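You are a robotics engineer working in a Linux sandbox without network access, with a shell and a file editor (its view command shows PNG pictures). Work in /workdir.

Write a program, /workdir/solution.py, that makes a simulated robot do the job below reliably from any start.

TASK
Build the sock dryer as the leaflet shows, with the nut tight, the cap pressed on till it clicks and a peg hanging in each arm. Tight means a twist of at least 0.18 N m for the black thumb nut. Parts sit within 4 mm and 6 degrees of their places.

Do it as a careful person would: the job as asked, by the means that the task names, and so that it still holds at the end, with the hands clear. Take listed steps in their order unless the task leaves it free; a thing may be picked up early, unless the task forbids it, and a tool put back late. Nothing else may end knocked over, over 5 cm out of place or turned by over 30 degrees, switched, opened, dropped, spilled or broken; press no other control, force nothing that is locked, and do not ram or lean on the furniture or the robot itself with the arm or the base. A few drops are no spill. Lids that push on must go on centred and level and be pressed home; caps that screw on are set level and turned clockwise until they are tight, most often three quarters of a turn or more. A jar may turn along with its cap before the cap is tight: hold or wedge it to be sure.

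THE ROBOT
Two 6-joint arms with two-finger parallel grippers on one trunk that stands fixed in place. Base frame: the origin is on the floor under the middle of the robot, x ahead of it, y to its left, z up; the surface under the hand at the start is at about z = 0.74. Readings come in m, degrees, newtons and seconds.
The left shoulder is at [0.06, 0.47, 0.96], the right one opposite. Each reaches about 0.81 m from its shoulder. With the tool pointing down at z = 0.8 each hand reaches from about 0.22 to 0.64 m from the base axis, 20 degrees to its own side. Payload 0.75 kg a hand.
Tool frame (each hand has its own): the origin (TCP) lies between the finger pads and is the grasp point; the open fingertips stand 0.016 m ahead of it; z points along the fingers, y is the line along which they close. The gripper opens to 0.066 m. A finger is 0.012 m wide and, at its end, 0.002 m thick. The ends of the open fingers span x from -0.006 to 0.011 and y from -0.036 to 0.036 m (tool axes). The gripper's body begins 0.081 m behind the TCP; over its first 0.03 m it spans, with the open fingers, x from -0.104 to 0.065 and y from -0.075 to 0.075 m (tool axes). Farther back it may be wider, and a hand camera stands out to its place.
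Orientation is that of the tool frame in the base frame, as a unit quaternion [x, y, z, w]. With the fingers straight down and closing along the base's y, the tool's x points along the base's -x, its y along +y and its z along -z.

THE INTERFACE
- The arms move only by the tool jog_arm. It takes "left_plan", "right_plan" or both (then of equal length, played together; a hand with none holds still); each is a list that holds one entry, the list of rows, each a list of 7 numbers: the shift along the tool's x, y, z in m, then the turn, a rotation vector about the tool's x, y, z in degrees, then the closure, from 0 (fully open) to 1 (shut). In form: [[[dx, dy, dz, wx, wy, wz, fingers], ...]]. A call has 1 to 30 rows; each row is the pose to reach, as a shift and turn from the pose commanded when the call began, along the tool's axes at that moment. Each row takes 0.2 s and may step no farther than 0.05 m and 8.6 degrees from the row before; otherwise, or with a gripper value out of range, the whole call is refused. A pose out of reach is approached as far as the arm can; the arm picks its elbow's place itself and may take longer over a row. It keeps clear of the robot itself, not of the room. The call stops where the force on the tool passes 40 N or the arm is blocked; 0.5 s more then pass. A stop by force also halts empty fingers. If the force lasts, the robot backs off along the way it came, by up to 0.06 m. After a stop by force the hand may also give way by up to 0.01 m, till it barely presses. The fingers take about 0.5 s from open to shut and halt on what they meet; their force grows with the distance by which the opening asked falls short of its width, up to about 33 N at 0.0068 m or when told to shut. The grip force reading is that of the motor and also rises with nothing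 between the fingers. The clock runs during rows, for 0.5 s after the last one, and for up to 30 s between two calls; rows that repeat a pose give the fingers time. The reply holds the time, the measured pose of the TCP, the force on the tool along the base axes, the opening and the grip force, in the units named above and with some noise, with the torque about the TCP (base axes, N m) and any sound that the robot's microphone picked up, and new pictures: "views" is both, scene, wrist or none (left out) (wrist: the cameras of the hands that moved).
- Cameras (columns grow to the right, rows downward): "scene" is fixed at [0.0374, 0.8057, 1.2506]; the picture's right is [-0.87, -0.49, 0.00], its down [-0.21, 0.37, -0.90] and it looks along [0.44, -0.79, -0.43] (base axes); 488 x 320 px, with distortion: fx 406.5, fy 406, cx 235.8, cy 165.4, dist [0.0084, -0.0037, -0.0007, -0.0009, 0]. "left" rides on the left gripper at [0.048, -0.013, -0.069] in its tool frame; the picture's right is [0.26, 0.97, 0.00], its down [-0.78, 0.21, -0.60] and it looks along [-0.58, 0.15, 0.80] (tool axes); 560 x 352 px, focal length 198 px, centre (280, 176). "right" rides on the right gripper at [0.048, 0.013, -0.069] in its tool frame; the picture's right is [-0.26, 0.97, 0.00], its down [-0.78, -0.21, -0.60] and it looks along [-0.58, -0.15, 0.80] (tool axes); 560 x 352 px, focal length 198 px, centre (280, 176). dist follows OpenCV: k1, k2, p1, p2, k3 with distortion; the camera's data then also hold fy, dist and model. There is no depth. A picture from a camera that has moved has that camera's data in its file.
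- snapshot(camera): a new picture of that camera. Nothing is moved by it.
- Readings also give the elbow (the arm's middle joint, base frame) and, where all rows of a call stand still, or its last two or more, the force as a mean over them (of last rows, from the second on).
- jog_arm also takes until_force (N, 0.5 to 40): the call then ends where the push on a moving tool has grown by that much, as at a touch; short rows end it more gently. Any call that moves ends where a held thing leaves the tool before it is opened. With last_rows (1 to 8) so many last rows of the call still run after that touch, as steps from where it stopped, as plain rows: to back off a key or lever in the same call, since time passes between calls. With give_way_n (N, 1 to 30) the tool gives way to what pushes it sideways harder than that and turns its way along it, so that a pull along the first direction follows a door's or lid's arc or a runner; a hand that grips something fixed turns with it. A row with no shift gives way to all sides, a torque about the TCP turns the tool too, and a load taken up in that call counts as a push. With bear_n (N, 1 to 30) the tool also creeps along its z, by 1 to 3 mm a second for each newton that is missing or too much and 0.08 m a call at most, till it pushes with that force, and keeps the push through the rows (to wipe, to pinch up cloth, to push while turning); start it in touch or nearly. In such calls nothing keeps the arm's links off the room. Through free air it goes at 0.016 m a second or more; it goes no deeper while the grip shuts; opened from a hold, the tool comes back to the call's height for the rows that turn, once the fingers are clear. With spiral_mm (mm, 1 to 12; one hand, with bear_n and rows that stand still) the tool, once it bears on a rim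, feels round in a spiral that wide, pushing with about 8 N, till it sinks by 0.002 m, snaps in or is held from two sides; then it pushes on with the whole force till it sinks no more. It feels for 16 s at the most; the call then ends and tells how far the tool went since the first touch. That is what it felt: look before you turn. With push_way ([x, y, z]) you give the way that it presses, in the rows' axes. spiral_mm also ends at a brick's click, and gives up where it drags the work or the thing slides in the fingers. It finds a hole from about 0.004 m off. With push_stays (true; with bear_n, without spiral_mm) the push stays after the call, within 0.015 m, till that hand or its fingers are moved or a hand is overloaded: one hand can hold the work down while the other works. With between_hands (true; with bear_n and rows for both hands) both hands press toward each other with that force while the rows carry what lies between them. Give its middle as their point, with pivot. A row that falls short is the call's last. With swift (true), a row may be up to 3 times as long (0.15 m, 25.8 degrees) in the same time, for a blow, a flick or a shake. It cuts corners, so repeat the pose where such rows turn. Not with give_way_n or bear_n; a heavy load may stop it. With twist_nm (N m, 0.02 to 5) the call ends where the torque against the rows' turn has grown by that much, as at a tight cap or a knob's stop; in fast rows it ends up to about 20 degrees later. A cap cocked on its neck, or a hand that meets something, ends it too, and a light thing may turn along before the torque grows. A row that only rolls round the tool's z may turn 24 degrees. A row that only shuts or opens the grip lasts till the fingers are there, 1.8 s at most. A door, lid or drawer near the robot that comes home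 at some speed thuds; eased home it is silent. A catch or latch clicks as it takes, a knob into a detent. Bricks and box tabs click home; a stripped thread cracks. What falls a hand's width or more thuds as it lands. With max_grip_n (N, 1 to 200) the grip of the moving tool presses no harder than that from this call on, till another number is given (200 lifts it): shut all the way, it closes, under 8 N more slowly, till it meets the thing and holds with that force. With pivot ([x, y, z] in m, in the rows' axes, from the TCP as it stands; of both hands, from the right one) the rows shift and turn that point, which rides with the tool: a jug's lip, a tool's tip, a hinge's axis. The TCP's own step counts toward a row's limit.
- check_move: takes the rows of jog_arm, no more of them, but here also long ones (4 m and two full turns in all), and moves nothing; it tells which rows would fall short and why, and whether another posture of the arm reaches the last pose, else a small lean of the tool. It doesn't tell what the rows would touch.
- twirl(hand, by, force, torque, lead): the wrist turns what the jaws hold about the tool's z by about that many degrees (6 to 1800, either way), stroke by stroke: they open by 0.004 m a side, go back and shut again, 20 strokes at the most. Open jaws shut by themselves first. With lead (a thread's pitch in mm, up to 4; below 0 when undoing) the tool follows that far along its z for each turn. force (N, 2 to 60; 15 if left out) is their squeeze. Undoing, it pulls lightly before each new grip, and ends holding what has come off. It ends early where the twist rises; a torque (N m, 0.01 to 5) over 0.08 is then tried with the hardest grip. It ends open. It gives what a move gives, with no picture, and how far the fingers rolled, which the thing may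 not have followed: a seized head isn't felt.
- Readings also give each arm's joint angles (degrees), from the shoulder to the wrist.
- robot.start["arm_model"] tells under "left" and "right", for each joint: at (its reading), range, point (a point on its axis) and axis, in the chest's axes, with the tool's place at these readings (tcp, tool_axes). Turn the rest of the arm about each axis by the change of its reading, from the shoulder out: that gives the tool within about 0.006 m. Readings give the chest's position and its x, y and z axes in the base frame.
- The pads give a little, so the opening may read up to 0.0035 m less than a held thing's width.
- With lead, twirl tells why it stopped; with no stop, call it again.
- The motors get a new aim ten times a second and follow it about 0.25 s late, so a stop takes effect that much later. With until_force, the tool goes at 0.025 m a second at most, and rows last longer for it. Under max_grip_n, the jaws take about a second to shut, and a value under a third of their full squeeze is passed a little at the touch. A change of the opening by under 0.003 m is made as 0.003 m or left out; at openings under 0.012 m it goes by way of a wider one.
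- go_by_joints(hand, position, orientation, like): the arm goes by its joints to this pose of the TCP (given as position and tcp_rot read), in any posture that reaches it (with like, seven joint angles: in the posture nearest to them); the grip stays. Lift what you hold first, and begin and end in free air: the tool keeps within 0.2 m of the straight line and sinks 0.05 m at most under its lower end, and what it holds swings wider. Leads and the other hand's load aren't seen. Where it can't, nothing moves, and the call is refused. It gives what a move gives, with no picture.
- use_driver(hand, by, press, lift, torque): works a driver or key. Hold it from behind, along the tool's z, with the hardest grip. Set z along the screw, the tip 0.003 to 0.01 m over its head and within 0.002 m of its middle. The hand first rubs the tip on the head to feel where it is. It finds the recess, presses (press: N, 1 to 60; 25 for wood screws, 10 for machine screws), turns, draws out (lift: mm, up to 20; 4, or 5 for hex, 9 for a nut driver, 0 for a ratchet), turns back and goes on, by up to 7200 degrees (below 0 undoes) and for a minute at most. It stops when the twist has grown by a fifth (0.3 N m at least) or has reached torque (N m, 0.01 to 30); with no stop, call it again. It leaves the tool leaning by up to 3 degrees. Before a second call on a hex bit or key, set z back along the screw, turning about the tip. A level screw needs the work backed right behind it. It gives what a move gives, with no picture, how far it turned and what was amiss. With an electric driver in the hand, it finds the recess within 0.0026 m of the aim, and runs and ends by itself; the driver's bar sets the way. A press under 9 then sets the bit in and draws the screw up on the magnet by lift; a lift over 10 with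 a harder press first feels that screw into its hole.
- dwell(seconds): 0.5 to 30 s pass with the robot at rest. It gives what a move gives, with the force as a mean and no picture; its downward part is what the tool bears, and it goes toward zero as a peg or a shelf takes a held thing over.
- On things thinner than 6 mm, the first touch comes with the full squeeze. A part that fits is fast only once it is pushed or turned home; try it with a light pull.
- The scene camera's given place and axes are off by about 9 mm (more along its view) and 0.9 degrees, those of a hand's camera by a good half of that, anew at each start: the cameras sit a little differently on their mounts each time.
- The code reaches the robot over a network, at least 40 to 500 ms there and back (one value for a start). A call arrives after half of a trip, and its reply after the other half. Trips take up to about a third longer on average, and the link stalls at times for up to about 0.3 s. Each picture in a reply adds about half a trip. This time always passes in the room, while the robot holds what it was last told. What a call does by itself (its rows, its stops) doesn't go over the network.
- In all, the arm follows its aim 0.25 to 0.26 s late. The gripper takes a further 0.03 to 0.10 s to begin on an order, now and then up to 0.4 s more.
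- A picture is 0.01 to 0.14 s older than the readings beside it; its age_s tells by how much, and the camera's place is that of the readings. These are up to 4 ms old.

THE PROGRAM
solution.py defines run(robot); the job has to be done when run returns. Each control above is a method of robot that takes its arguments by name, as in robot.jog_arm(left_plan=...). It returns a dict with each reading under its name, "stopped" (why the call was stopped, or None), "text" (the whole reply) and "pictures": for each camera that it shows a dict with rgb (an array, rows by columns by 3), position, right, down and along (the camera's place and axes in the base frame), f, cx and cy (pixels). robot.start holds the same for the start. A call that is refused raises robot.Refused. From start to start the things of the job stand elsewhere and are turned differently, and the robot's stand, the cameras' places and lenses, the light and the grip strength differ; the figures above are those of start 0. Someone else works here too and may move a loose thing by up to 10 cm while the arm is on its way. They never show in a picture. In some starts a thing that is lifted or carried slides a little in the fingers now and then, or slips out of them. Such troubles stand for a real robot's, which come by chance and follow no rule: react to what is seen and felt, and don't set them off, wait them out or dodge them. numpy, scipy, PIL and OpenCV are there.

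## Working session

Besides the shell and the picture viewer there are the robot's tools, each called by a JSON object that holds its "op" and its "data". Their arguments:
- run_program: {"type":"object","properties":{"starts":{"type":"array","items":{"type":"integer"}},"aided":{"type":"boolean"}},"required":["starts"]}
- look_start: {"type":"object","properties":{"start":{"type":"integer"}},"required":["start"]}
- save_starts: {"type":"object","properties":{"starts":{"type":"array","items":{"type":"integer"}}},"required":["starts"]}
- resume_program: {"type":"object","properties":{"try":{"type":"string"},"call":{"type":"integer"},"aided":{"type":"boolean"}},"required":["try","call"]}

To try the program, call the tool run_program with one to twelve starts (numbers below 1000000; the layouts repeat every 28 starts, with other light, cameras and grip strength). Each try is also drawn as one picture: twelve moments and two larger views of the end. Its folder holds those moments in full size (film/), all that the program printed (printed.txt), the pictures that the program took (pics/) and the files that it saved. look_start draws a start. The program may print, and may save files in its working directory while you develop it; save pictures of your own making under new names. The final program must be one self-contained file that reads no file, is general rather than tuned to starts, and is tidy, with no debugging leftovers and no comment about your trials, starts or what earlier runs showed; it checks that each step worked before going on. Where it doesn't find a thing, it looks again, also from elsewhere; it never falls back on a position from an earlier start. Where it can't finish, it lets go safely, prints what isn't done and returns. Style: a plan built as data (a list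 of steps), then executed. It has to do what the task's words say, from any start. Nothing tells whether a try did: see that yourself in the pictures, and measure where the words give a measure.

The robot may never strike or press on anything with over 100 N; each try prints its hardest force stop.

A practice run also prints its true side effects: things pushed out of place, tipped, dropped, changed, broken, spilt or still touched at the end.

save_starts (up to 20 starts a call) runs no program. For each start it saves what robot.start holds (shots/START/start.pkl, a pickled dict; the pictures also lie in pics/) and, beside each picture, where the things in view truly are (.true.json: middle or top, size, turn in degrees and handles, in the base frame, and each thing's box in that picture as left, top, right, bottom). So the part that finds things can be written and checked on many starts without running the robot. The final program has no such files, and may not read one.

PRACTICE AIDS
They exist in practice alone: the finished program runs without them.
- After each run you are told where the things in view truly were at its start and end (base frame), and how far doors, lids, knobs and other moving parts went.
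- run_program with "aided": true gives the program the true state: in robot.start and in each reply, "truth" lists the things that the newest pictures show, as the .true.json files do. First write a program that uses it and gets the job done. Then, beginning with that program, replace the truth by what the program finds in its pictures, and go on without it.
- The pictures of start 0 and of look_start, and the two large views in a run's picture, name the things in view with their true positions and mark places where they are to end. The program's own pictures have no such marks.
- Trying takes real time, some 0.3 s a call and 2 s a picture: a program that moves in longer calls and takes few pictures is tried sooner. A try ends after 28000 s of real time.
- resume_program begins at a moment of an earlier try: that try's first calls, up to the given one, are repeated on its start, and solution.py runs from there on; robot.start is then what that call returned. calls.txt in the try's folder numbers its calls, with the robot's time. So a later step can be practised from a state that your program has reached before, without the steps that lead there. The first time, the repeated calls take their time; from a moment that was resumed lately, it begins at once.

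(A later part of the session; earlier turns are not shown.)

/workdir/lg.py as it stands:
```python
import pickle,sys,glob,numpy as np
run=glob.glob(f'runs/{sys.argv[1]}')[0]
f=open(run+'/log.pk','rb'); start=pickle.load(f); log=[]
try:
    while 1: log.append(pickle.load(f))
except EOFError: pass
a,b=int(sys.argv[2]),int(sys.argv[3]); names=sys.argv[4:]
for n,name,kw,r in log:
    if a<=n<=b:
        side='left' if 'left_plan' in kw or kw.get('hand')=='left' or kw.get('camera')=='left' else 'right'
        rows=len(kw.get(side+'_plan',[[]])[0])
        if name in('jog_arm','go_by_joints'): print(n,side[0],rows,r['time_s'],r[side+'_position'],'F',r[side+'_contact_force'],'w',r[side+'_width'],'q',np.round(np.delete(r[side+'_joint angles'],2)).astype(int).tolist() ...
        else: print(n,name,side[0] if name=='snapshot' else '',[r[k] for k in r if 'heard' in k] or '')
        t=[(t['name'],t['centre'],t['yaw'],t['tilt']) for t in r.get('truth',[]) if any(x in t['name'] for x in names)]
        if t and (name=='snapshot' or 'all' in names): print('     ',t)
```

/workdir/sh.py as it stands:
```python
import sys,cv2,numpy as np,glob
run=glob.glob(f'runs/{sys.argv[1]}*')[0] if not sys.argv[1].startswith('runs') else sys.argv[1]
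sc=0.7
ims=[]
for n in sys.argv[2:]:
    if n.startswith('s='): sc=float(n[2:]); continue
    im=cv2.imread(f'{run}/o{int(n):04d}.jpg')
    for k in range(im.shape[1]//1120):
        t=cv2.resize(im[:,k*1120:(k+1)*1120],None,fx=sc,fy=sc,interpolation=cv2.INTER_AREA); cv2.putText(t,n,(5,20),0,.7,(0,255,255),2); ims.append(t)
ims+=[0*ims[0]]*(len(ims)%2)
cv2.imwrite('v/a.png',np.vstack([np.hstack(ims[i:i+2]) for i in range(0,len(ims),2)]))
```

```bash
cd /workdir; sed -n '/CK 05/,/CK 06/p' runs/030_start5/trace.txt | grep -v rub | head -60 | cut -c1-150; python3 lg.py 030_start5 425 480 "dryer hub" | cut -c1-220
```

```text
CK 05 call 400 t 656 01:35:48
   pick 0.6s left {} skew 0 w 0.0092 0.025 part [0.535 0.191 0.768] pad [-0.02 -0.    0.01] z [ 0.71 -0.   -0.7 ] q [-43.  38. 105.  91.  29.  61.]
   sight 406 arm 0.80 [-0.3 -0.1  0.2 -0.5 -0.   0.1] stand 0.68 [-2.3  1.6  1.3] l 0.3 0.1s
   take 412 left True 0.0092 0.0079 [ 0.2  0.7 -0.  -0.   0.   0.1]
   from_hand 0.0s left (0, (array([-54.,  50.,  47.,  27.,  44., 147.]), np.float64(0.915)))
   sight 418 arm 0.78 [ 1.3 -2.3 -0.3 -2.   0.3 -1.9] stand 0.69 [-1.6  0.   1. ] l 1.0 r 0.9 0.2s
   sight 425 arm 0.75 [-0.3 -2.  -0.2 -1.2  0.1 -0.3] stand 0.72 [-1.5 -0.4  2.1] l 1.0 r 0.3 0.6s
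   sight 429 arm 0.76 [-0.1 -0.3  0.4  0.8 -0.2 -0.9] stand 0.73 [-1.5 -0.7  2.2] l 0.1 r 0.3 0.4s
   lower 438 True [ 0.5 -0.  21.3] [-0.5 -2.5  4.1]
   sight 441 arm 0.64 [-2.  -1.6  0.  -5.6 -0.2 -1.6] stand 0.74 [-1.3 -0.8  2.4] l 0.5 r 0.4 0.4s
   sight 445 arm 0.80 [ 1.9  0.3 -0.3 -0.1  0.1 -1.6] stand 0.72 [-1.1 -0.9  2.1] l 0.5 r 0.3 0.4s
   sight 451 arm 0.64 [0.2 0.8 0.2 2.1 0.2 0.2] stand 0.74 [-1.2 -1.4  2.3] l 0.2 r 0.3 0.5s
   lower 472 True [ 0.2  0.3 20.7] [0.2 0.4 5.8]
   sight 475 arm 0.61 [-1.2  0.3 -1.1 -3.9  3.5  7.4] stand 0.73 [-1.5 -2.2  2.6] l 0.4 r 0.6 0.5s
   sight 480 arm 0.46 [ 0.8  0.2 -0.2  0.2  1.5  0.9] stand 0.67 [-1.7 -2.4  3.3] l 0.2 r 0.8 0.9s
   sight 484 arm 0.43 [-3.7  0.3 -0.2 -0.5  3.8  2.6] stand 0.55 [-1.4 -2.5  3.7] l 0.4 r 0.5 0.3s
   sight 488 arm 0.35 [-1.8  2.3 -0.   5.4 -5.4 -2.4] stand 0.69 [-2.4 -2.1  2.9] l 0.6 r 1.2 0.6s
>> 495 arm 2: the arm needs a new grip
   sight 512  stand 0.72 [-1.4 -1.7  2.7] r 0.6 0.1s
   sight 512  stand 0.79 [-2.1 -2.1  2.7] l 0.6 0.1s
   sight 512  stand 0.00 [-2.1 -2.1  2.7] r 0.4 0.0s
   sight 512  stand 0.73 [-1.8 -1.9  2.4] r 0.7 0.1s
   gather 512 4 arm:0.80@[ 0.334 -0.087  0.756] up 1.0 missing []
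   pick 0.8s left {} skew 0 w 0.0092 0.025 part [ 0.334 -0.087  0.756] pad [-0.02  0.    0.01] z [-0.08 -0.57 -0.82] q [ -55.   49.   76.  -41.   37. 
   sight 516 arm 0.89 [ 0.1 -0.4  0.8 -1.3 -0.6  0.1] stand 0.62 [-4.4 -2.   2.4] l 0.5 0.2s
   take 523 left True 0.0092 0.0079 [-0.1 -0.1  0.1 -0.  -0.1  0.1]
   from_hand 0.0s left (0, (array([-54.,  50.,  47.,  28.,  44., 145.]), np.float64(0.915)))
   sight 530 arm 0.75 [-0.1  0.1  0.6  1.1  0.6  0.1] stand 0.69 [-1.5 -2.   0.8] l 0.1 r 0.3 0.7s
   sight 537 arm 0.82 [ 0.3 -0.2  0.2  0.1  0.1  0.6] stand 0.72 [-1.1 -2.4 -0.6] l 0.2 r 0.3 0.2s
   lower 549 True [ 0.3 -0.3 23.1] [-0.  -2.2  2.7]
   sight 552 arm 0.87 [-1.1 -0.2 -0.2 -0.2  2.2 -0.9] stand 0.69 [-1.3 -2.7 -1.7] l 0.1 r 0.5 0.1s
   sight 556 arm 0.84 [ 0.4  0.2 -0.2  0.2 -0.1  0.9] stand 0.72 [-1.1 -3.  -1.9] l 0.1 r 0.5 0.2s
   lower 577 False [-0.8  0.9 20.9] [-0.6 -1.6  5.9]
   sight 582 arm 0.80 [-0.6  0.7  0.   1.2  0.8  1.1] stand 0.69 [-1.  -2.5 -2.6] l 0.1 r 0.3 0.7s
   sight 589 arm 0.80 [ 0.1  0.5 -0.2  0.6  0.1  0.4] stand 0.71 [-0.6 -2.4 -2.6] l 0.1 r 0.1 0.5s
   sight 596 arm 0.83 [-0.1 -1.4  0.7 -0.6 -0.4 -0.9] stand 0.68 [-0.6 -2.1 -2.6] l 0.6 r 0.3 0.2s
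   lower 618 False [ 0.3 -0.2 22.8] [-0.6 -0.8  6.8]
   sight 622 arm 0.87 [-1.2 -1.3 -0.5 -1.5 -0.6 -1. ] stand 0.63 [-1.  -2.3 -2.1] l 0.5 r 0.9 0.2s
   lower 641 False [ 0.  -0.1 22.2] [-0.1 -1.2  6.7]
>> 642 arm 2: the arm does not go in
   from_hand 0.0s left (0, (array([-53.,  47.,  54.,  26.,  36., 148.]), np.float64(0.915)))
   sight 650 arm 0.76 [-0.3  1.9 -0.4  2.5  1.2  3.7] stand 0.75 [-0.9 -3.2 -1. ] l 0.1 r 0.4 1.0s
   sight 656 arm 0.77 [ 0.8 -3.9  0.3 -2.2  0.4 -0. ] stand 0.71 [-0.8 -3.4 -0.3] l 2.0 r 0.2 0.6s
   sight 663 arm 0.76 [ 0.2 -0.6  0.3 -0.2  0.6  1.7] stand 0.77 [-0.9 -3.7 -0.1] l 0.7 r 0.3 0.4s
   sight 670 arm 0.79 [ 0.3  0.2 -0.1  0.5  0.2  0.9] stand 0.73 [-1.  -3.9 -0.1] l 0.1 r 0.3 0.4s
   sight 677 arm 0.81 [ 0.1  0.8 -0.1  0.1 -0.1 -0.3] stand 0.71 [-1.1 -4.1 -0.2] l 0.5 r 0.2 0.2s
   sight 684 arm 0.79 [-0.3 -0.   0.1 -0.  -0.1 -0.8] stand 0.76 [-1.2 -4.1 -0.1] l 0.1 r 0.0 0.5s
   lower 697 False [-2.9 -2.8 21.4] [-1.6 -0.3 20.6]
   sight 701 arm 0.78 [ 0.2 -0.7 -0.7 -0.4  2.   0.8] stand 0.68 [-0.7 -4.1  0.2] l 0.5 r 0.8 0.6s
   sight 708 arm 0.73 [-0.2 -0.1 -0.  -0.  -0.3 -1. ] stand 0.72 [-1.  -4.4  0.3] l 0.2 r 0.5 0.6s
   sight 715 arm 0.80 [-0.3  0.  -0.  -0.1 -0.3 -1.6] stand 0.73 [-1.2 -4.4  0.3] l 0.4 r 0.1 1.1s
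   sight 722 arm 0.79 [-0.2 -0.7 -0.1 -0.2 -0.  -0.1] stand 0.73 [-1.3 -4.8  0.5] l 0.4 r 0.4 0.5s
   sight 729 arm 0.78 [ 0.2 -0.4  0.1 -0.1  0.   0.2] stand 0.76 [-0.9 -5.   0.3] l 0.2 r 0.2 0.5s
   sight 736 arm 0.82 [-0.1  0.3 -0.2  0.1 -0.  -0.1] stand 0.70 [-0.8 -5.1  0.3] l 0.2 r 0.1 0.8s
   lower 749 False [-2.7 -1.4 21. ] [ 2.4  1.5 20.3]
   sight 754 arm 0.75 [ 0.  -2.  -0.3 -2.7  1.6  1.3] stand 0.45 [-1.1 -7.3  0.6] l 1.1 r 1.4 3.7s
   sight 761 arm 0.86 [-0.2  1.  -0.5  3.9  0.6 -1.2] stand 0.56 [-1.6 -7.7 -0.2] l 0.4 r 0.5 3.6s
   sight 768 arm 0.72 [ 0.3 -0.7 -1.  -6.   0.6  1. ] stand 0.56 [-1.6 -7.8 -0.8] l 0.3 r 0.4 0.5s
   sight 775 arm 0.76 [ 0.1  0.9  0.6  5.7 -0.4 -0.8] stand 0.49 [-1.5 -8.1 -1. ] l 0.5 r 0.2 0.4s
   sight 782 arm 0.76 [-0.1  0.   0.1  1.2 -0.5  0.1] stand 0.48 [-1.6 -7.8 -1. ] l 0.3 r 0.3 0.4s
425 snapshot r 
      [('dryer hub', [0.486, -0.03, 0.907], -88.0, 1)]
426 l 3 705.5 [0.5221, -0.0473, 0.9533] F [-3.4, 4.7, -1.2] w 0.0079 q [55, 51, 40, -29, 53, -146]  
427 dwell  
428 snapshot l 
      [('dryer hub', [0.486, -0.03, 0.907], -88.0, 1)]
429 snapshot r 
      [('dryer hub', [0.486, -0.03, 0.907], -88.0, 1)]
430 l 3 708.7 [0.5229, -0.0468, 0.9519] F [0.3, 0.2, 0.2] w 0.0079 q [55, 52, 39, -29, 53, -144]  
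431 l 3 710.0 [0.5229, -0.0473, 0.9496] F [3.8, -5.5, -0.4] w 0.0079 q [55, 52, 40, -30, 53, -144]  
432 l 3 711.2 [0.5233, -0.0479, 0.9497] F [3.6, -4.9, 0.0] w 0.0079 q [55, 52, 40, -30, 52, -144]  
433 l 3 712.5 [0.5232, -0.0481, 0.949] F [3.4, -6.1, 1.9] w 0.0079 q [55, 52, 41, -30, 52, -144]  
434 l 21 717.3 [0.5221, -0.0475, 0.9463] F [-1.5, 0.3, -0.5] w 0.0079 q [55, 51, 41, -30, 52, -144]  
435 l 3 718.6 [0.5221, -0.0492, 0.9452] F [-2.2, 1.5, 1.7] w 0.0079 q [55, 52, 41, -30, 51, -143]  
436 l 3 719.8 [0.5219, -0.0478, 0.94] F [2.3, -3.0, 1.4] w 0.0079 q [55, 52, 42, -30, 51, -143]  
437 l 5 721.5 [0.5222, -0.0487, 0.9311] F [-1.1, 0.7, 1.3] w 0.0079 q [55, 52, 42, -30, 50, -142]  
438 l 3 722.7 [0.5218, -0.0497, 0.9348] F [-3.6, 5.8, -1.5] w 0.0079 q [55, 52, 41, -30, 51, -142]  
439 dwell  
440 snapshot l 
      [('dryer hub', [0.486, -0.03, 0.907], -88.0, 1)]
441 snapshot r 
      [('dryer hub', [0.486, -0.03, 0.907], -88.0, 1)]
442 l 4 726.2 [0.522, -0.0505, 0.9532] F [0.7, -1.0, -0.8] w 0.0079 q [55, 52, 38, -29, 54, -145]  
443 dwell  
444 snapshot l 
      [('dryer hub', [0.486, -0.03, 0.907], -89.0, 1)]
445 snapshot r 
      [('dryer hub', [0.486, -0.03, 0.907], -89.0, 1)]
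446 l 5 729.8 [0.5214, -0.0486, 0.9551] F [-3.5, 5.8, -1.6] w 0.0079 q [56, 56, 31, -34, 61, -145]  
447 l 2 730.8 [0.522, -0.0496, 0.9557] F [-2.7, 3.9, -0.1] w 0.0079 q [56, 56, 31, -34, 60, -144]  
448 l 2 731.9 [0.521, -0.0496, 0.9541] F [-3.2, 3.8, -1.2] w 0.0079 q [56, 56, 31, -34, 60, -144]  
449 dwell  
450 snapshot l 
      [('dryer hub', [0.486, -0.03, 0.907], -89.0, 2)]
451 snapshot r 
      [('dryer hub', [0.486, -0.03, 0.907], -89.0, 2)]
452 l 3 735.2 [0.5202, -0.0495, 0.9498] F [5.8, -7.3, 0.6] w 0.0079 q [56, 55, 34, -33, 58, -143]  
453 l 2 736.2 [0.5201, -0.0495, 0.95] F [-0.6, -0.3, -0.8] w 0.0079 q [56, 55, 34, -33, 59, -143]  
454 l 2 737.3 [0.5212, -0.0489, 0.9517] F [-1.2, 3.6, -1.3] w 0.0079 q [56, 55, 33, -33, 59, -143]  
455 l 2 738.3 [0.5213, -0.049, 0.9519] F [-1.9, 4.0, -0.6] w 0.0079 q [56, 55, 33, -33, 59, -143]  
456 l 3 739.6 [0.5219, -0.0492, 0.9499] F [-0.4, 0.7, 0.0] w 0.0079 q [56, 55, 34, -33, 58, -142]  
457 l 3 740.8 [0.5225, -0.0497, 0.9493] F [1.1, -2.0, 2.1] w 0.0079 q [56, 55, 34, -34, 58, -142]  
458 l 3 742.1 [0.5219, -0.0504, 0.948] F [-4.1, 6.6, 3.2] w 0.0079 q [56, 55, 34, -34, 58, -142]  
459 l 3 743.3 [0.5217, -0.0502, 0.9478] F [2.8, -5.5, 1.0] w 0.0079 q [56, 55, 34, -33, 58, -142]  
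460 l 3 744.6 [0.5217, -0.0503, 0.9479] F [-1.3, 1.1, -0.2] w 0.0079 q [56, 55, 34, -34, 57, -142]  
461 l 21 749.4 [0.5219, -0.0494, 0.9456] F [-2.0, 2.2, -0.5] w 0.0079 q [56, 55, 34, -33, 58, -142]  
462 l 3 750.7 [0.522, -0.0494, 0.9448] F [-1.9, 3.3, 0.2] w 0.0079 q [56, 56, 34, -34, 58, -142]  
463 l 3 751.9 [0.5218, -0.0503, 0.9441] F [0.5, -3.0, 0.7] w 0.0079 q [56, 55, 34, -34, 57, -142]  
464 l 21 756.8 [0.5218, -0.0498, 0.9428] F [-2.1, 3.1, -0.2] w 0.0079 q [56, 55, 35, -34, 57, -142]  
465 l 3 758.0 [0.5222, -0.0508, 0.9407] F [-7.9, 9.5, 2.3] w 0.0079 q [56, 56, 33, -33, 58, -142]  
466 l 5 759.7 [0.5223, -0.0516, 0.939] F [-2.7, 1.0, 0.8] w 0.0079 q [56, 56, 35, -34, 56, -142]  
467 l 4 761.1 [0.5222, -0.0512, 0.9391] F [-5.0, 5.1, -1.4] w 0.0079 q [56, 56, 35, -34, 57, -142]  
468 l 4 762.6 [0.5221, -0.0512, 0.9389] F [-2.5, 3.3, 0.2] w 0.0079 q [56, 56, 35, -34, 56, -141]  
469 l 21 767.5 [0.5224, -0.0502, 0.9362] F [-2.6, 3.0, 0.3] w 0.0079 q [56, 56, 35, -34, 56, -141]  
470 l 3 768.7 [0.5225, -0.0504, 0.9342] F [-3.5, 4.6, 3.8] w 0.0079 q [56, 56, 35, -34, 56, -141]  
471 l 3 770.0 [0.5225, -0.0505, 0.9337] F [-4.5, 5.9, 4.7] w 0.0079 q [56, 56, 35, -34, 56, -141]  
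472 l 4 771.4 [0.5228, -0.05, 0.9371] F [-3.3, 4.3, -0.7] w 0.0079 q [56, 56, 34, -34, 57, -142]  
473 dwell  
474 snapshot l 
      [('dryer hub', [0.487, -0.03, 0.91], -85.0, 1)]
475 snapshot r 
      [('dryer hub', [0.487, -0.03, 0.91], -85.0, 1)]
476 l 4 774.8 [0.523, -0.05, 0.9539] F [-4.6, 5.0, -1.4] w 0.0079 q [56, 57, 29, -32, 61, -144]  
477 r 10 781.1 [0.4849, -0.1707, 0.9269] F [0.1, -0.6, -1.8] w 0.066 q [20, 28, 88, 52, 62, 7]  
478 dwell  
479 snapshot l 
      [('dryer hub', [0.487, -0.031, 0.92], -87.0, 2)]
480 snapshot r 
      [('dryer hub', [0.487, -0.031, 0.92], -87.0, 2)]
```

```bash
cd /workdir; sed -n '/CK 06/,$p' runs/030_start6/trace.txt | cut -c1-170; grep -B8 -A3 "was stopped" runs/030_start6/trace.txt | cut -c1-200
```

```text
CK 06 call 469 t 936 01:40:07
   pick 0.2s left {} skew 0 w 0.0092 0.025 part [0.649 0.106 0.752] pad [-0.    0.    0.01] z [ 0.5  -0.29 -0.81] q [-33.  63.  48.   4.  32.   2.]
   sight 474 arm 0.77 [ 0.1  0.3 -0.1  2.   0.3  0.1] stand 0.00 [-0.7  3.5  0.8] l 0.5 0.5s
   take 480 left True 0.0092 0.0078 [-0.9  0.5  0.1 -0.  -0.2  0.1]
   from_hand 0.0s left (0, (array([-42.,  48.,  43., -21.,  68.,  53.]), np.float64(0.916)))
   sight 487 arm 0.63 [ 1.7  1.6 -7.  -0.2 -1.6  0.1] stand 0.74 [-1.3  2.2  1. ] l 1.5 r 0.7 0.6s
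>> 487 arm 3: the arm has shifted in the hand
   from_hand 0.0s left (0, (array([-42.,  49.,  41., -23.,  69.,  52.]), np.float64(0.917)))
   sight 496 arm 0.63 [-1.1  0.9  0.3 -0.9  0.5 -0.1] stand 0.89 [-1.5  0.8  1. ] l 1.4 r 1.4 0.7s
   sight 503 arm 0.70 [-0.3  0.1 -0.1  0.8 -0.4  0.2] stand 0.88 [-1.5  0.4  0.8] l 0.4 r 0.4 0.7s
   lower 510 True [ 0.2 -0.3 22.3] [ 0.4 -0.6  3.6]
   sight 513 arm 0.64 [-0.2 -0.3  0.3 -0.3  0.1  0.3] stand 0.85 [-1.5  0.1  0. ] l 0.3 r 0.5 0.8s
   sight 519 arm 0.72 [ 0.4  1.  -2.3 -1.2  4.   1.1] stand 0.86 [-1.4  0.5 -0.4] l 0.7 r 0.4 0.7s
   accept True [-0.  -0.8  1.8] 3.3 0.72
CK 07 call 519 t 1039 01:41:41
   pick 14.4s left {} skew 0 w 0.0092 0.025 part [0.529 0.238 0.768] pad [-0.04 -0.    0.01] z [ 0.26  0.01 -0.97] q [-33.  34.  95.  15.  37. -40.]
   sight 525 arm 0.84 [-0.3 -0.2  0.3 -0.2 -0.2 -0. ] stand 0.00 [-1.4  0.5 -0.4] l 0.5 0.1s
   take 534 left True 0.0092 0.008 [-0.9 -1.2 -0.6  0.3 -0.1  0.3]
   from_hand 0.2s left (np.int64(1), (array([0.015, 0.   , 0.01 ]), np.float64(0.0129)))
   sight 540 arm 0.79 [  -4.4   -4.5   19.2 -178.     1.6   -1.8] stand 0.75 [-0.9  1.9 -0.1] l 1.1 r 1.7 0.5s
   from_hand 0.6s left (np.int64(1), (array([0.015, 0.   , 0.01 ]), np.float64(0.0129)))
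   sight 548 arm 0.76 [-1.  -7.2  0.9 -1.7 -0.7 -7. ] stand 0.47 [-2.3  1.5 -0.5] l 1.2 r 0.3 1.2s
   from_hand 0.6s left (np.int64(1), (array([0.015, 0.   , 0.01 ]), np.float64(0.0129)))
   sight 555 arm 0.74 [ 0.9 -0.6 -0.1 -1.  -0.3  0.2] stand 0.00 [-2.3  1.5 -0.5] l 0.9 r 0.8 0.5s
   take 561 right True 0.0129 0.0129 [-1.2  0.4  0.2  0.1  0.  -0.1]
   sight 567 arm 0.74 [7.  3.  0.7 4.3 0.3 5.2] stand 0.00 [-2.3  1.5 -0.5] r 1.5 l 1.5 0.5s
   from_hand 0.0s right (0, (array([ 57.,  33., 110.,  70., -69.,  56.]), np.float64(0.916)))
   sight 574 arm 0.73 [-1.   2.9 -0.9 -1.  -0.3 -0.8] stand 0.84 [-2.6  1.2  0.2] r 0.8 l 0.9 0.6s
   sight 578 arm 0.55 [ 2.   3.8 -0.8  0.1 -0.1 -4.5] stand 0.83 [-2.4  1.6  0.6] r 1.3 l 0.3 1.6s
   sight 583 arm 0.60 [-1.3 -4.8  1.  -4.7  0.3  5.4] stand 0.73 [-1.4  1.8  0.7] r 1.6 l 0.7 0.9s
   sight 588 arm 0.64 [ 1.1  0.4  0.5 -0.9 -0.4  0. ] stand 0.65 [-1.7  0.9 -0. ] r 0.8 l 0.5 0.9s
   sight 594 arm 0.65 [-4.7  2.1  1.9 -0.7  0.4 -1. ] stand 0.51 [-1.4  0.7  0.5] r 2.4 l 0.2 0.6s
>> 594 arm 4: the arm has shifted in the hand
   from_hand 0.0s right (0, (array([ 57.,  35., 112.,  64., -76.,  61.]), np.float64(0.919)))
   sight 602 arm 0.58 [-2.3 -4.4 -0.1  1.7 -0.2 -3.3] stand 0.52 [-2.4  0.3  0.4] r 1.7 l 0.6 1.2s
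   sight 606 arm 0.65 [-1.5  0.8  0.5  0.5 -0.1 -0.9] stand 0.61 [-3.2  1.7  0.3] r 1.4 l 0.7 1.2s
   sight 613 arm 0.72 [ 3.1  6.7  0.4  1.2 -0.6 -4.1] stand 0.66 [-3.6  2.2  0. ] r 1.3 l 0.3 0.6s
>> 613 arm 4: the arm has shifted in the hand
   from_hand 0.1s right (0, (array([  54.,   30.,  119., -125.,   70., -114.]), np.float64(0.918)))
   sight 624 arm 0.64 [ 1.1  3.  -0.2  0.1  0.1 -1.5] stand 0.67 [-2.4  0.7 -1. ] r 1.8 l 0.4 0.7s
   sight 631 arm 0.51 [-1.   1.9 -0.8  0.1 -0.8 -2.2] stand 0.67 [-1.7  0.3 -1.7] r 1.8 l 1.0 0.5s
   sight 635 arm 0.65 [-0.8 -2.  -0.1  0.1  0.5  5.3] stand 0.77 [-0.6  1.5 -1.5] r 1.7 l 1.7 0.5s
   sight 642 arm 0.58 [ 0.4 -0.1  0.5  0.4 -0.1  1.2] stand 0.74 [-0.2  1.6 -1. ] r 0.5 l 0.4 0.5s
   sight 646 arm 0.67 [ 2.4 -4.   1.3 -2.8  0.7  4.1] stand 0.77 [-1.2  0.9 -0.9] r 2.9 l 0.7 0.7s
   sight 653 arm 0.71 [ 1.4 -1.1  0.1 -2.4 -0.1  0.4] stand 0.74 [-2.   0.9 -0.7] r 1.0 l 0.4 0.7s
>> 653 arm 4: the arm has shifted in the hand
   from_hand 0.0s right (0, (array([  57.,   35.,  111., -116.,   77., -119.]), np.float64(0.918)))
   sight 662 arm 0.81 [-2.3  4.   0.3 -1.2  0.5 -7. ] stand 0.64 [-2.1  1.1 -0.9] r 0.9 l 0.7 1.0s
   sight 669 arm 0.61 [-2.3 -2.9 -0.3 -0.4 -0.6  2. ] stand 0.58 [-2.5  1.1 -1.5] r 0.7 l 0.4 0.6s
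   sight 676 arm 0.65 [-0.3 -1.2  0.1  0.8  0.1 -0.7] stand 0.65 [-2.4  1.1 -1.6] r 0.6 l 0.4 0.7s
   lower 686 True [-0.3  0.  20.4] [-0.4 -0.  -0.6]
   sight 689 arm 0.67 [5.1 1.6 1.1 4.4 0.1 5.2] stand 0.67 [-2.4  1.3 -1.6] r 0.9 l 0.2 0.5s
   sight 695 arm 0.20 [-0.4 -7.  -0.8 -3.2  0.2 -8. ] stand 0.63 [-3.3  1.4 -1.6] r 2.4 l 1.1 0.6s
   accept False [-0.2  0.5 -1.5] 2.7 0.2
>> 695 arm 4: the arm is not seen in its seat
   sight 706 arm 0.22 [-0.9 -0.8  0.1 -7.  -0.7 -2.3] stand 0.82 [-2.3  0.8 -1.6] l 0.3 r 0.7 0.3s
   accept False [-1.3 -0.4  0.2] 6.9 0.22
   sight 718  stand 0.77 [-1.4 -0.6 -2.4] r 0.9 0.1s
   sight 718  stand 0.76 [-3.3  0.4 -1.5] r 0.7 0.1s
   sight 718  stand 0.63 [-2.5 -0.3 -1.3] r 0.4 0.0s
   sight 718  stand 0.74 [-1.9 -0.8 -1.1] r 1.0 0.1s
   gather 718 4 arm:0.71@[ 0.573 -0.141  0.759] up -0.0 missing []
   pick 5.2s left {} skew 0 w 0.0092 0.025 part [0.53  0.191 0.768] pad [-0.02 -0.    0.01] z [ 0.26  0.01 -0.96] q [-36.  41.  83.  15.  43. -42.]
   sight 722 arm 0.91 [-0.4 -0.1  0.3 -0.9 -0.  -0. ] stand 0.00 [-1.9 -0.8 -1.1] l 0.5 0.1s
   take 730 left True 0.0092 0.0078 [-0.3  0.4 -0.6 -0.2 -0.1 -0.2]
   from_hand 0.3s left (np.int64(1), (array([0.041, 0.   , 0.012]), np.float64(0.0264)))
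   sight 736 arm 0.57 [ 1.8 -0.7 -1.7 -0.   0.9  0.1] stand 0.74 [-3.1  1.1 -1.5] l 1.0 r 2.1 1.1s
>> 741 arm 4: the arm needs a new grip
   sight 755  stand 0.00 [-3.1  1.1 -1.5] l 0.2 0.0s
   sight 755  stand 0.76 [-2.3  1.2 -1. ] l 0.9 0.1s
   sight 755  stand 0.73 [-1.3  1.  -0.5] l 0.5 0.1s
   sight 755  stand 0.67 [-2.5  1.4 -0.3] l 0.3 0.1s
   gather 755 4 arm:0.86@[0.351 0.017 0.757] up 1.0 missing []
   pick 7.8s left {} skew 0 w 0.0092 0.025 part [0.351 0.017 0.757] pad [-0.04  0.    0.01] z [ 0.04  0.07 -1.  ] q [-64.  57.  51.   6.  73.  60.]
   sight 758 arm 0.87 [ 0.  -0.4 -0.1 -2.8 -0.3  0.2] stand 0.79 [-2.   1.6 -0.5] l 0.8 0.1s
   take 764 left True 0.0092 0.008 [ 0.   0.6  0.7  0.3 -0.1 -0. ]
   from_hand 0.1s left (np.int64(1), (array([0.015, 0.   , 0.01 ]), np.float64(0.0129)))
   sight 771 arm 0.78 [ 3.2 -2.  -0.7  0.6 -0.2 -0.3] stand 0.00 [14.7 -7.7 -5. ] l 2.6 r 0.6 3.8s
   take 777 right True 0.0129 0.0127 [ 1.  -0.6  0.2  0.2  0.1  0.2]
   sight 783 arm 0.68 [-1.9  1.8  0.1  0.1  0.2 -0.1] stand 0.00 [14.7 -7.7 -5. ] r 0.6 l 2.1 1.1s
   from_hand 0.0s right (0, (array([ 31.,  28., 127., -10., -65., -85.]), np.float64(0.916)))
   sight 790 arm 0.74 [-1.6  3.6 -0.3 -0.8 -0.4 -2.1] stand 0.60 [-10.3  -1.6   0.2] r 1.0 l 0.2 6.6s
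   sight 795 arm 0.73 [-2.1  0.   0.1 -1.4  0.3  0.5] stand 0.70 [-9.6 -3.5 -0.1] r 2.8 l 1.8 0.7s
   sight 800 arm 0.71 [-2.3 -0.5 -0.4 -0.4  0.1  0.7] stand 0.67 [-10.3  -4.8  -0.4] r 2.0 l 1.3 0.7s
   sight 807 arm 0.57 [-1.8  2.1  0.1  1.7  0.3 -1.3] stand 0.60 [-10.6  -6.   -0.6] r 1.8 l 1.5 0.6s
   sight 812 arm 0.62 [-4.2  0.8 -1.8  0.5 -0.4  0.3] stand 0.71 [-9.7 -0.1 -0.2] r 4.5 l 1.0 0.7s
   sight 816 arm 0.65 [-1.4  0.2  0.7 -0.1  0.3 -0.1] stand 0.74 [-9.3  1.3 -0.7] r 1.4 l 0.4 0.9s
   lower 825 True [ 0.1 -0.1 19.6] [ 1.3 -1.4 -3.4]
   sight 828 arm 0.68 [ 6.3 -1.6  0.6 -0.9 -0.5  0.2] stand 0.74 [-9.9  2.2 -0.6] r 5.6 l 0.7 0.7s
   sight 834 arm 0.35 [-0.1  3.9 -1.9 -2.7  3.3  6.1] stand 0.75 [-8.8  1.9 -0.3] r 2.7 l 0.4 0.7s
   accept False [-2.   0.7  1.3] 4.0 0.35
>> 834 arm 4: the arm is not seen in its seat
   sight 844 arm 0.16 [-0.1 -3.3  1.8 -1.7 -1.6 -0.5] stand 0.84 [-9.1  0.3 -0.5] l 1.0 r 0.6 0.3s
   accept False [-1.8 -0.1  0.3] 1.5 0.16
   sight 857  stand 0.55 [-7.8 -0.4 -0.4] r 1.0 0.1s
   sight 857  stand 0.88 [-7.2  1.2 -0.4] r 0.6 0.1s
   sight 857  stand 0.71 [-5.8 -0.2 -0.5] r 0.9 0.1s
   sight 857  stand 0.63 [-5.6 -0.5  0.6] r 0.9 0.1s
   gather 857 4 arm:0.72@[ 0.487 -0.14   0.782] up -0.0 missing []
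   pick 2.2s left {} skew 0 w 0.0092 0.025 part [0.531 0.1   0.768] pad [-0.04 -0.    0.01] z [ 0.87  0.01 -0.5 ] q [-57.  48.  93. -84. -48.  48.]
   sight 861 arm 0.69 [-1.7 -0.2  0.4 -0.1 -0.4  0. ] stand 0.61 [-5.7 -0.5  0.4] l 0.8 0.4s
   take 867 left True 0.0092 0.0078 [ 0.2  0.  -0.4  0.1 -0.  -0.2]
   from_hand 0.1s left (np.int64(1), (array([0.015, 0.   , 0.01 ]), np.float64(0.0129)))
   sight 874 arm 0.78 [ 3.2 -1.9 -1.8  0.   0.9 -1. ] stand 0.78 [-5.6 -0.3 -0.2] l 1.3 r 2.2 0.5s
   take 880 right True 0.0129 0.0129 [ 0.5  0.6 -0.2 -0.1 -0.2  0.1]
   sight 886 arm 0.75 [-1.1  0.7 -0.3 -0.1 -0.7  0.5] stand 0.72 [-5.5 -0.8 -0.3] r 0.8 l 1.5 0.5s
   from_hand 0.0s right (0, (array([ 31.,  27., 128., -15., -64., -82.]), np.float64(0.917)))
   sight 894 arm 0.81 [-2.2  1.2  0.8 -1.3  0.4  0.2] stand 0.74 [-4.9 -0.4 -0.4] r 1.6 l 1.4 0.2s
   sight 901 arm 0.71 [-2.1  0.8 -0.5  0.8  0.1 -0.2] stand 0.74 [-5.3  0.   0.4] r 2.8 l 0.1 0.6s
   sight 907 arm 0.70 [-0.9  0.1  0.1 -0.2  0.1  0.8] stand 0.74 [-5.3  0.2  0.8] r 1.3 l 0.6 0.6s
   rub 915 0.4 [ 1.1  0.8 17.2] [-2.6  2.4 14.8]
   lower 919 True [ 1.3 -1.  20.2] [ 0.1  0.1 -1.1]
   sight 922 arm 0.71 [-0.2 -1.9  0.2  1.3  0.2 -0.1] stand 0.76 [-5.2  0.7  0.1] r 2.8 l 0.4 0.7s
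   sight 928 arm 0.38 [ 0.1 -2.5 -1.2 -1.8  2.2 -1.1] stand 0.61 [-5.3  0.6 -1.1] r 2.9 l 0.8 0.7s
   accept False [-1.   0.5  1. ] 2.6 0.38
>> 928 arm 4: the arm is not seen in its seat
CK 08 call 928 t 1993 01:56:20
>> 928 FAILED 8 arm 4
   sight 107 dish 0.85 [-0.  -0.1  0.   0.   0.   0.1] stand 0.74 [-0.5  0.3  0.2] l 0.1 r 0.1 0.2s
   lower 129 True [  1.6  -0.4 208.7] [-0.5 -0.7  0.6]
   sight 132 dish 0.80 [ 0.8  0.1 -0.2 -0.5  0.1 -0.1] stand 0.76 [-1.4  0.3  0.3] l 0.6 r 1.1 0.6s
   sight 138 dish 0.90 [ 0.5  0.5  0.2 -0.3  0.4 -2.4] stand 0.81 [-1.3  1.7  1.3] l 0.7 r 0.8 0.4s
   accept True [-0.6 -0.1  0. ] 0.6 0.9
CK 01 call 138 t 296 01:30:42
   pick 1.7s left {} skew 0 w 0.026 0.042 part [0.314 0.118 0.771] pad [-0. -0. -0.] z [ 0.46  0.61 -0.65] q [-73.  53.  76.  40.  84.  42.]
   NOTE 142 left hand out of reach, approached as far as the arm can row 18 (row 18: the arm would meet the robot's body; short by 0.005 m and 6.0 degrees)
>> 142 lower sleeve: the left arm was stopped
   pick 0.4s right {} skew 0 w 0.026 0.042 part [0.314 0.118 0.771] pad [-0. -0. -0.] z [-0.3   0.71 -0.64] q [ 54.  59.  62.  63.  48. -97.]
   sight 147 sleeve 0.88 [-0.3  0.3 -0.1  0.2  0.8  1.4] stand 0.00 [-1.3  1.7  1.3] r 1.3 0.1s
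   take 152 right True 0.026 0.0247 [-0.   0.4  0.8 -0.1 -0.1  0.1]
```

```bash
cd /workdir; python3 sh.py 030_start6 676 689 907 922 s=0.75
```

```text
(no output)
```

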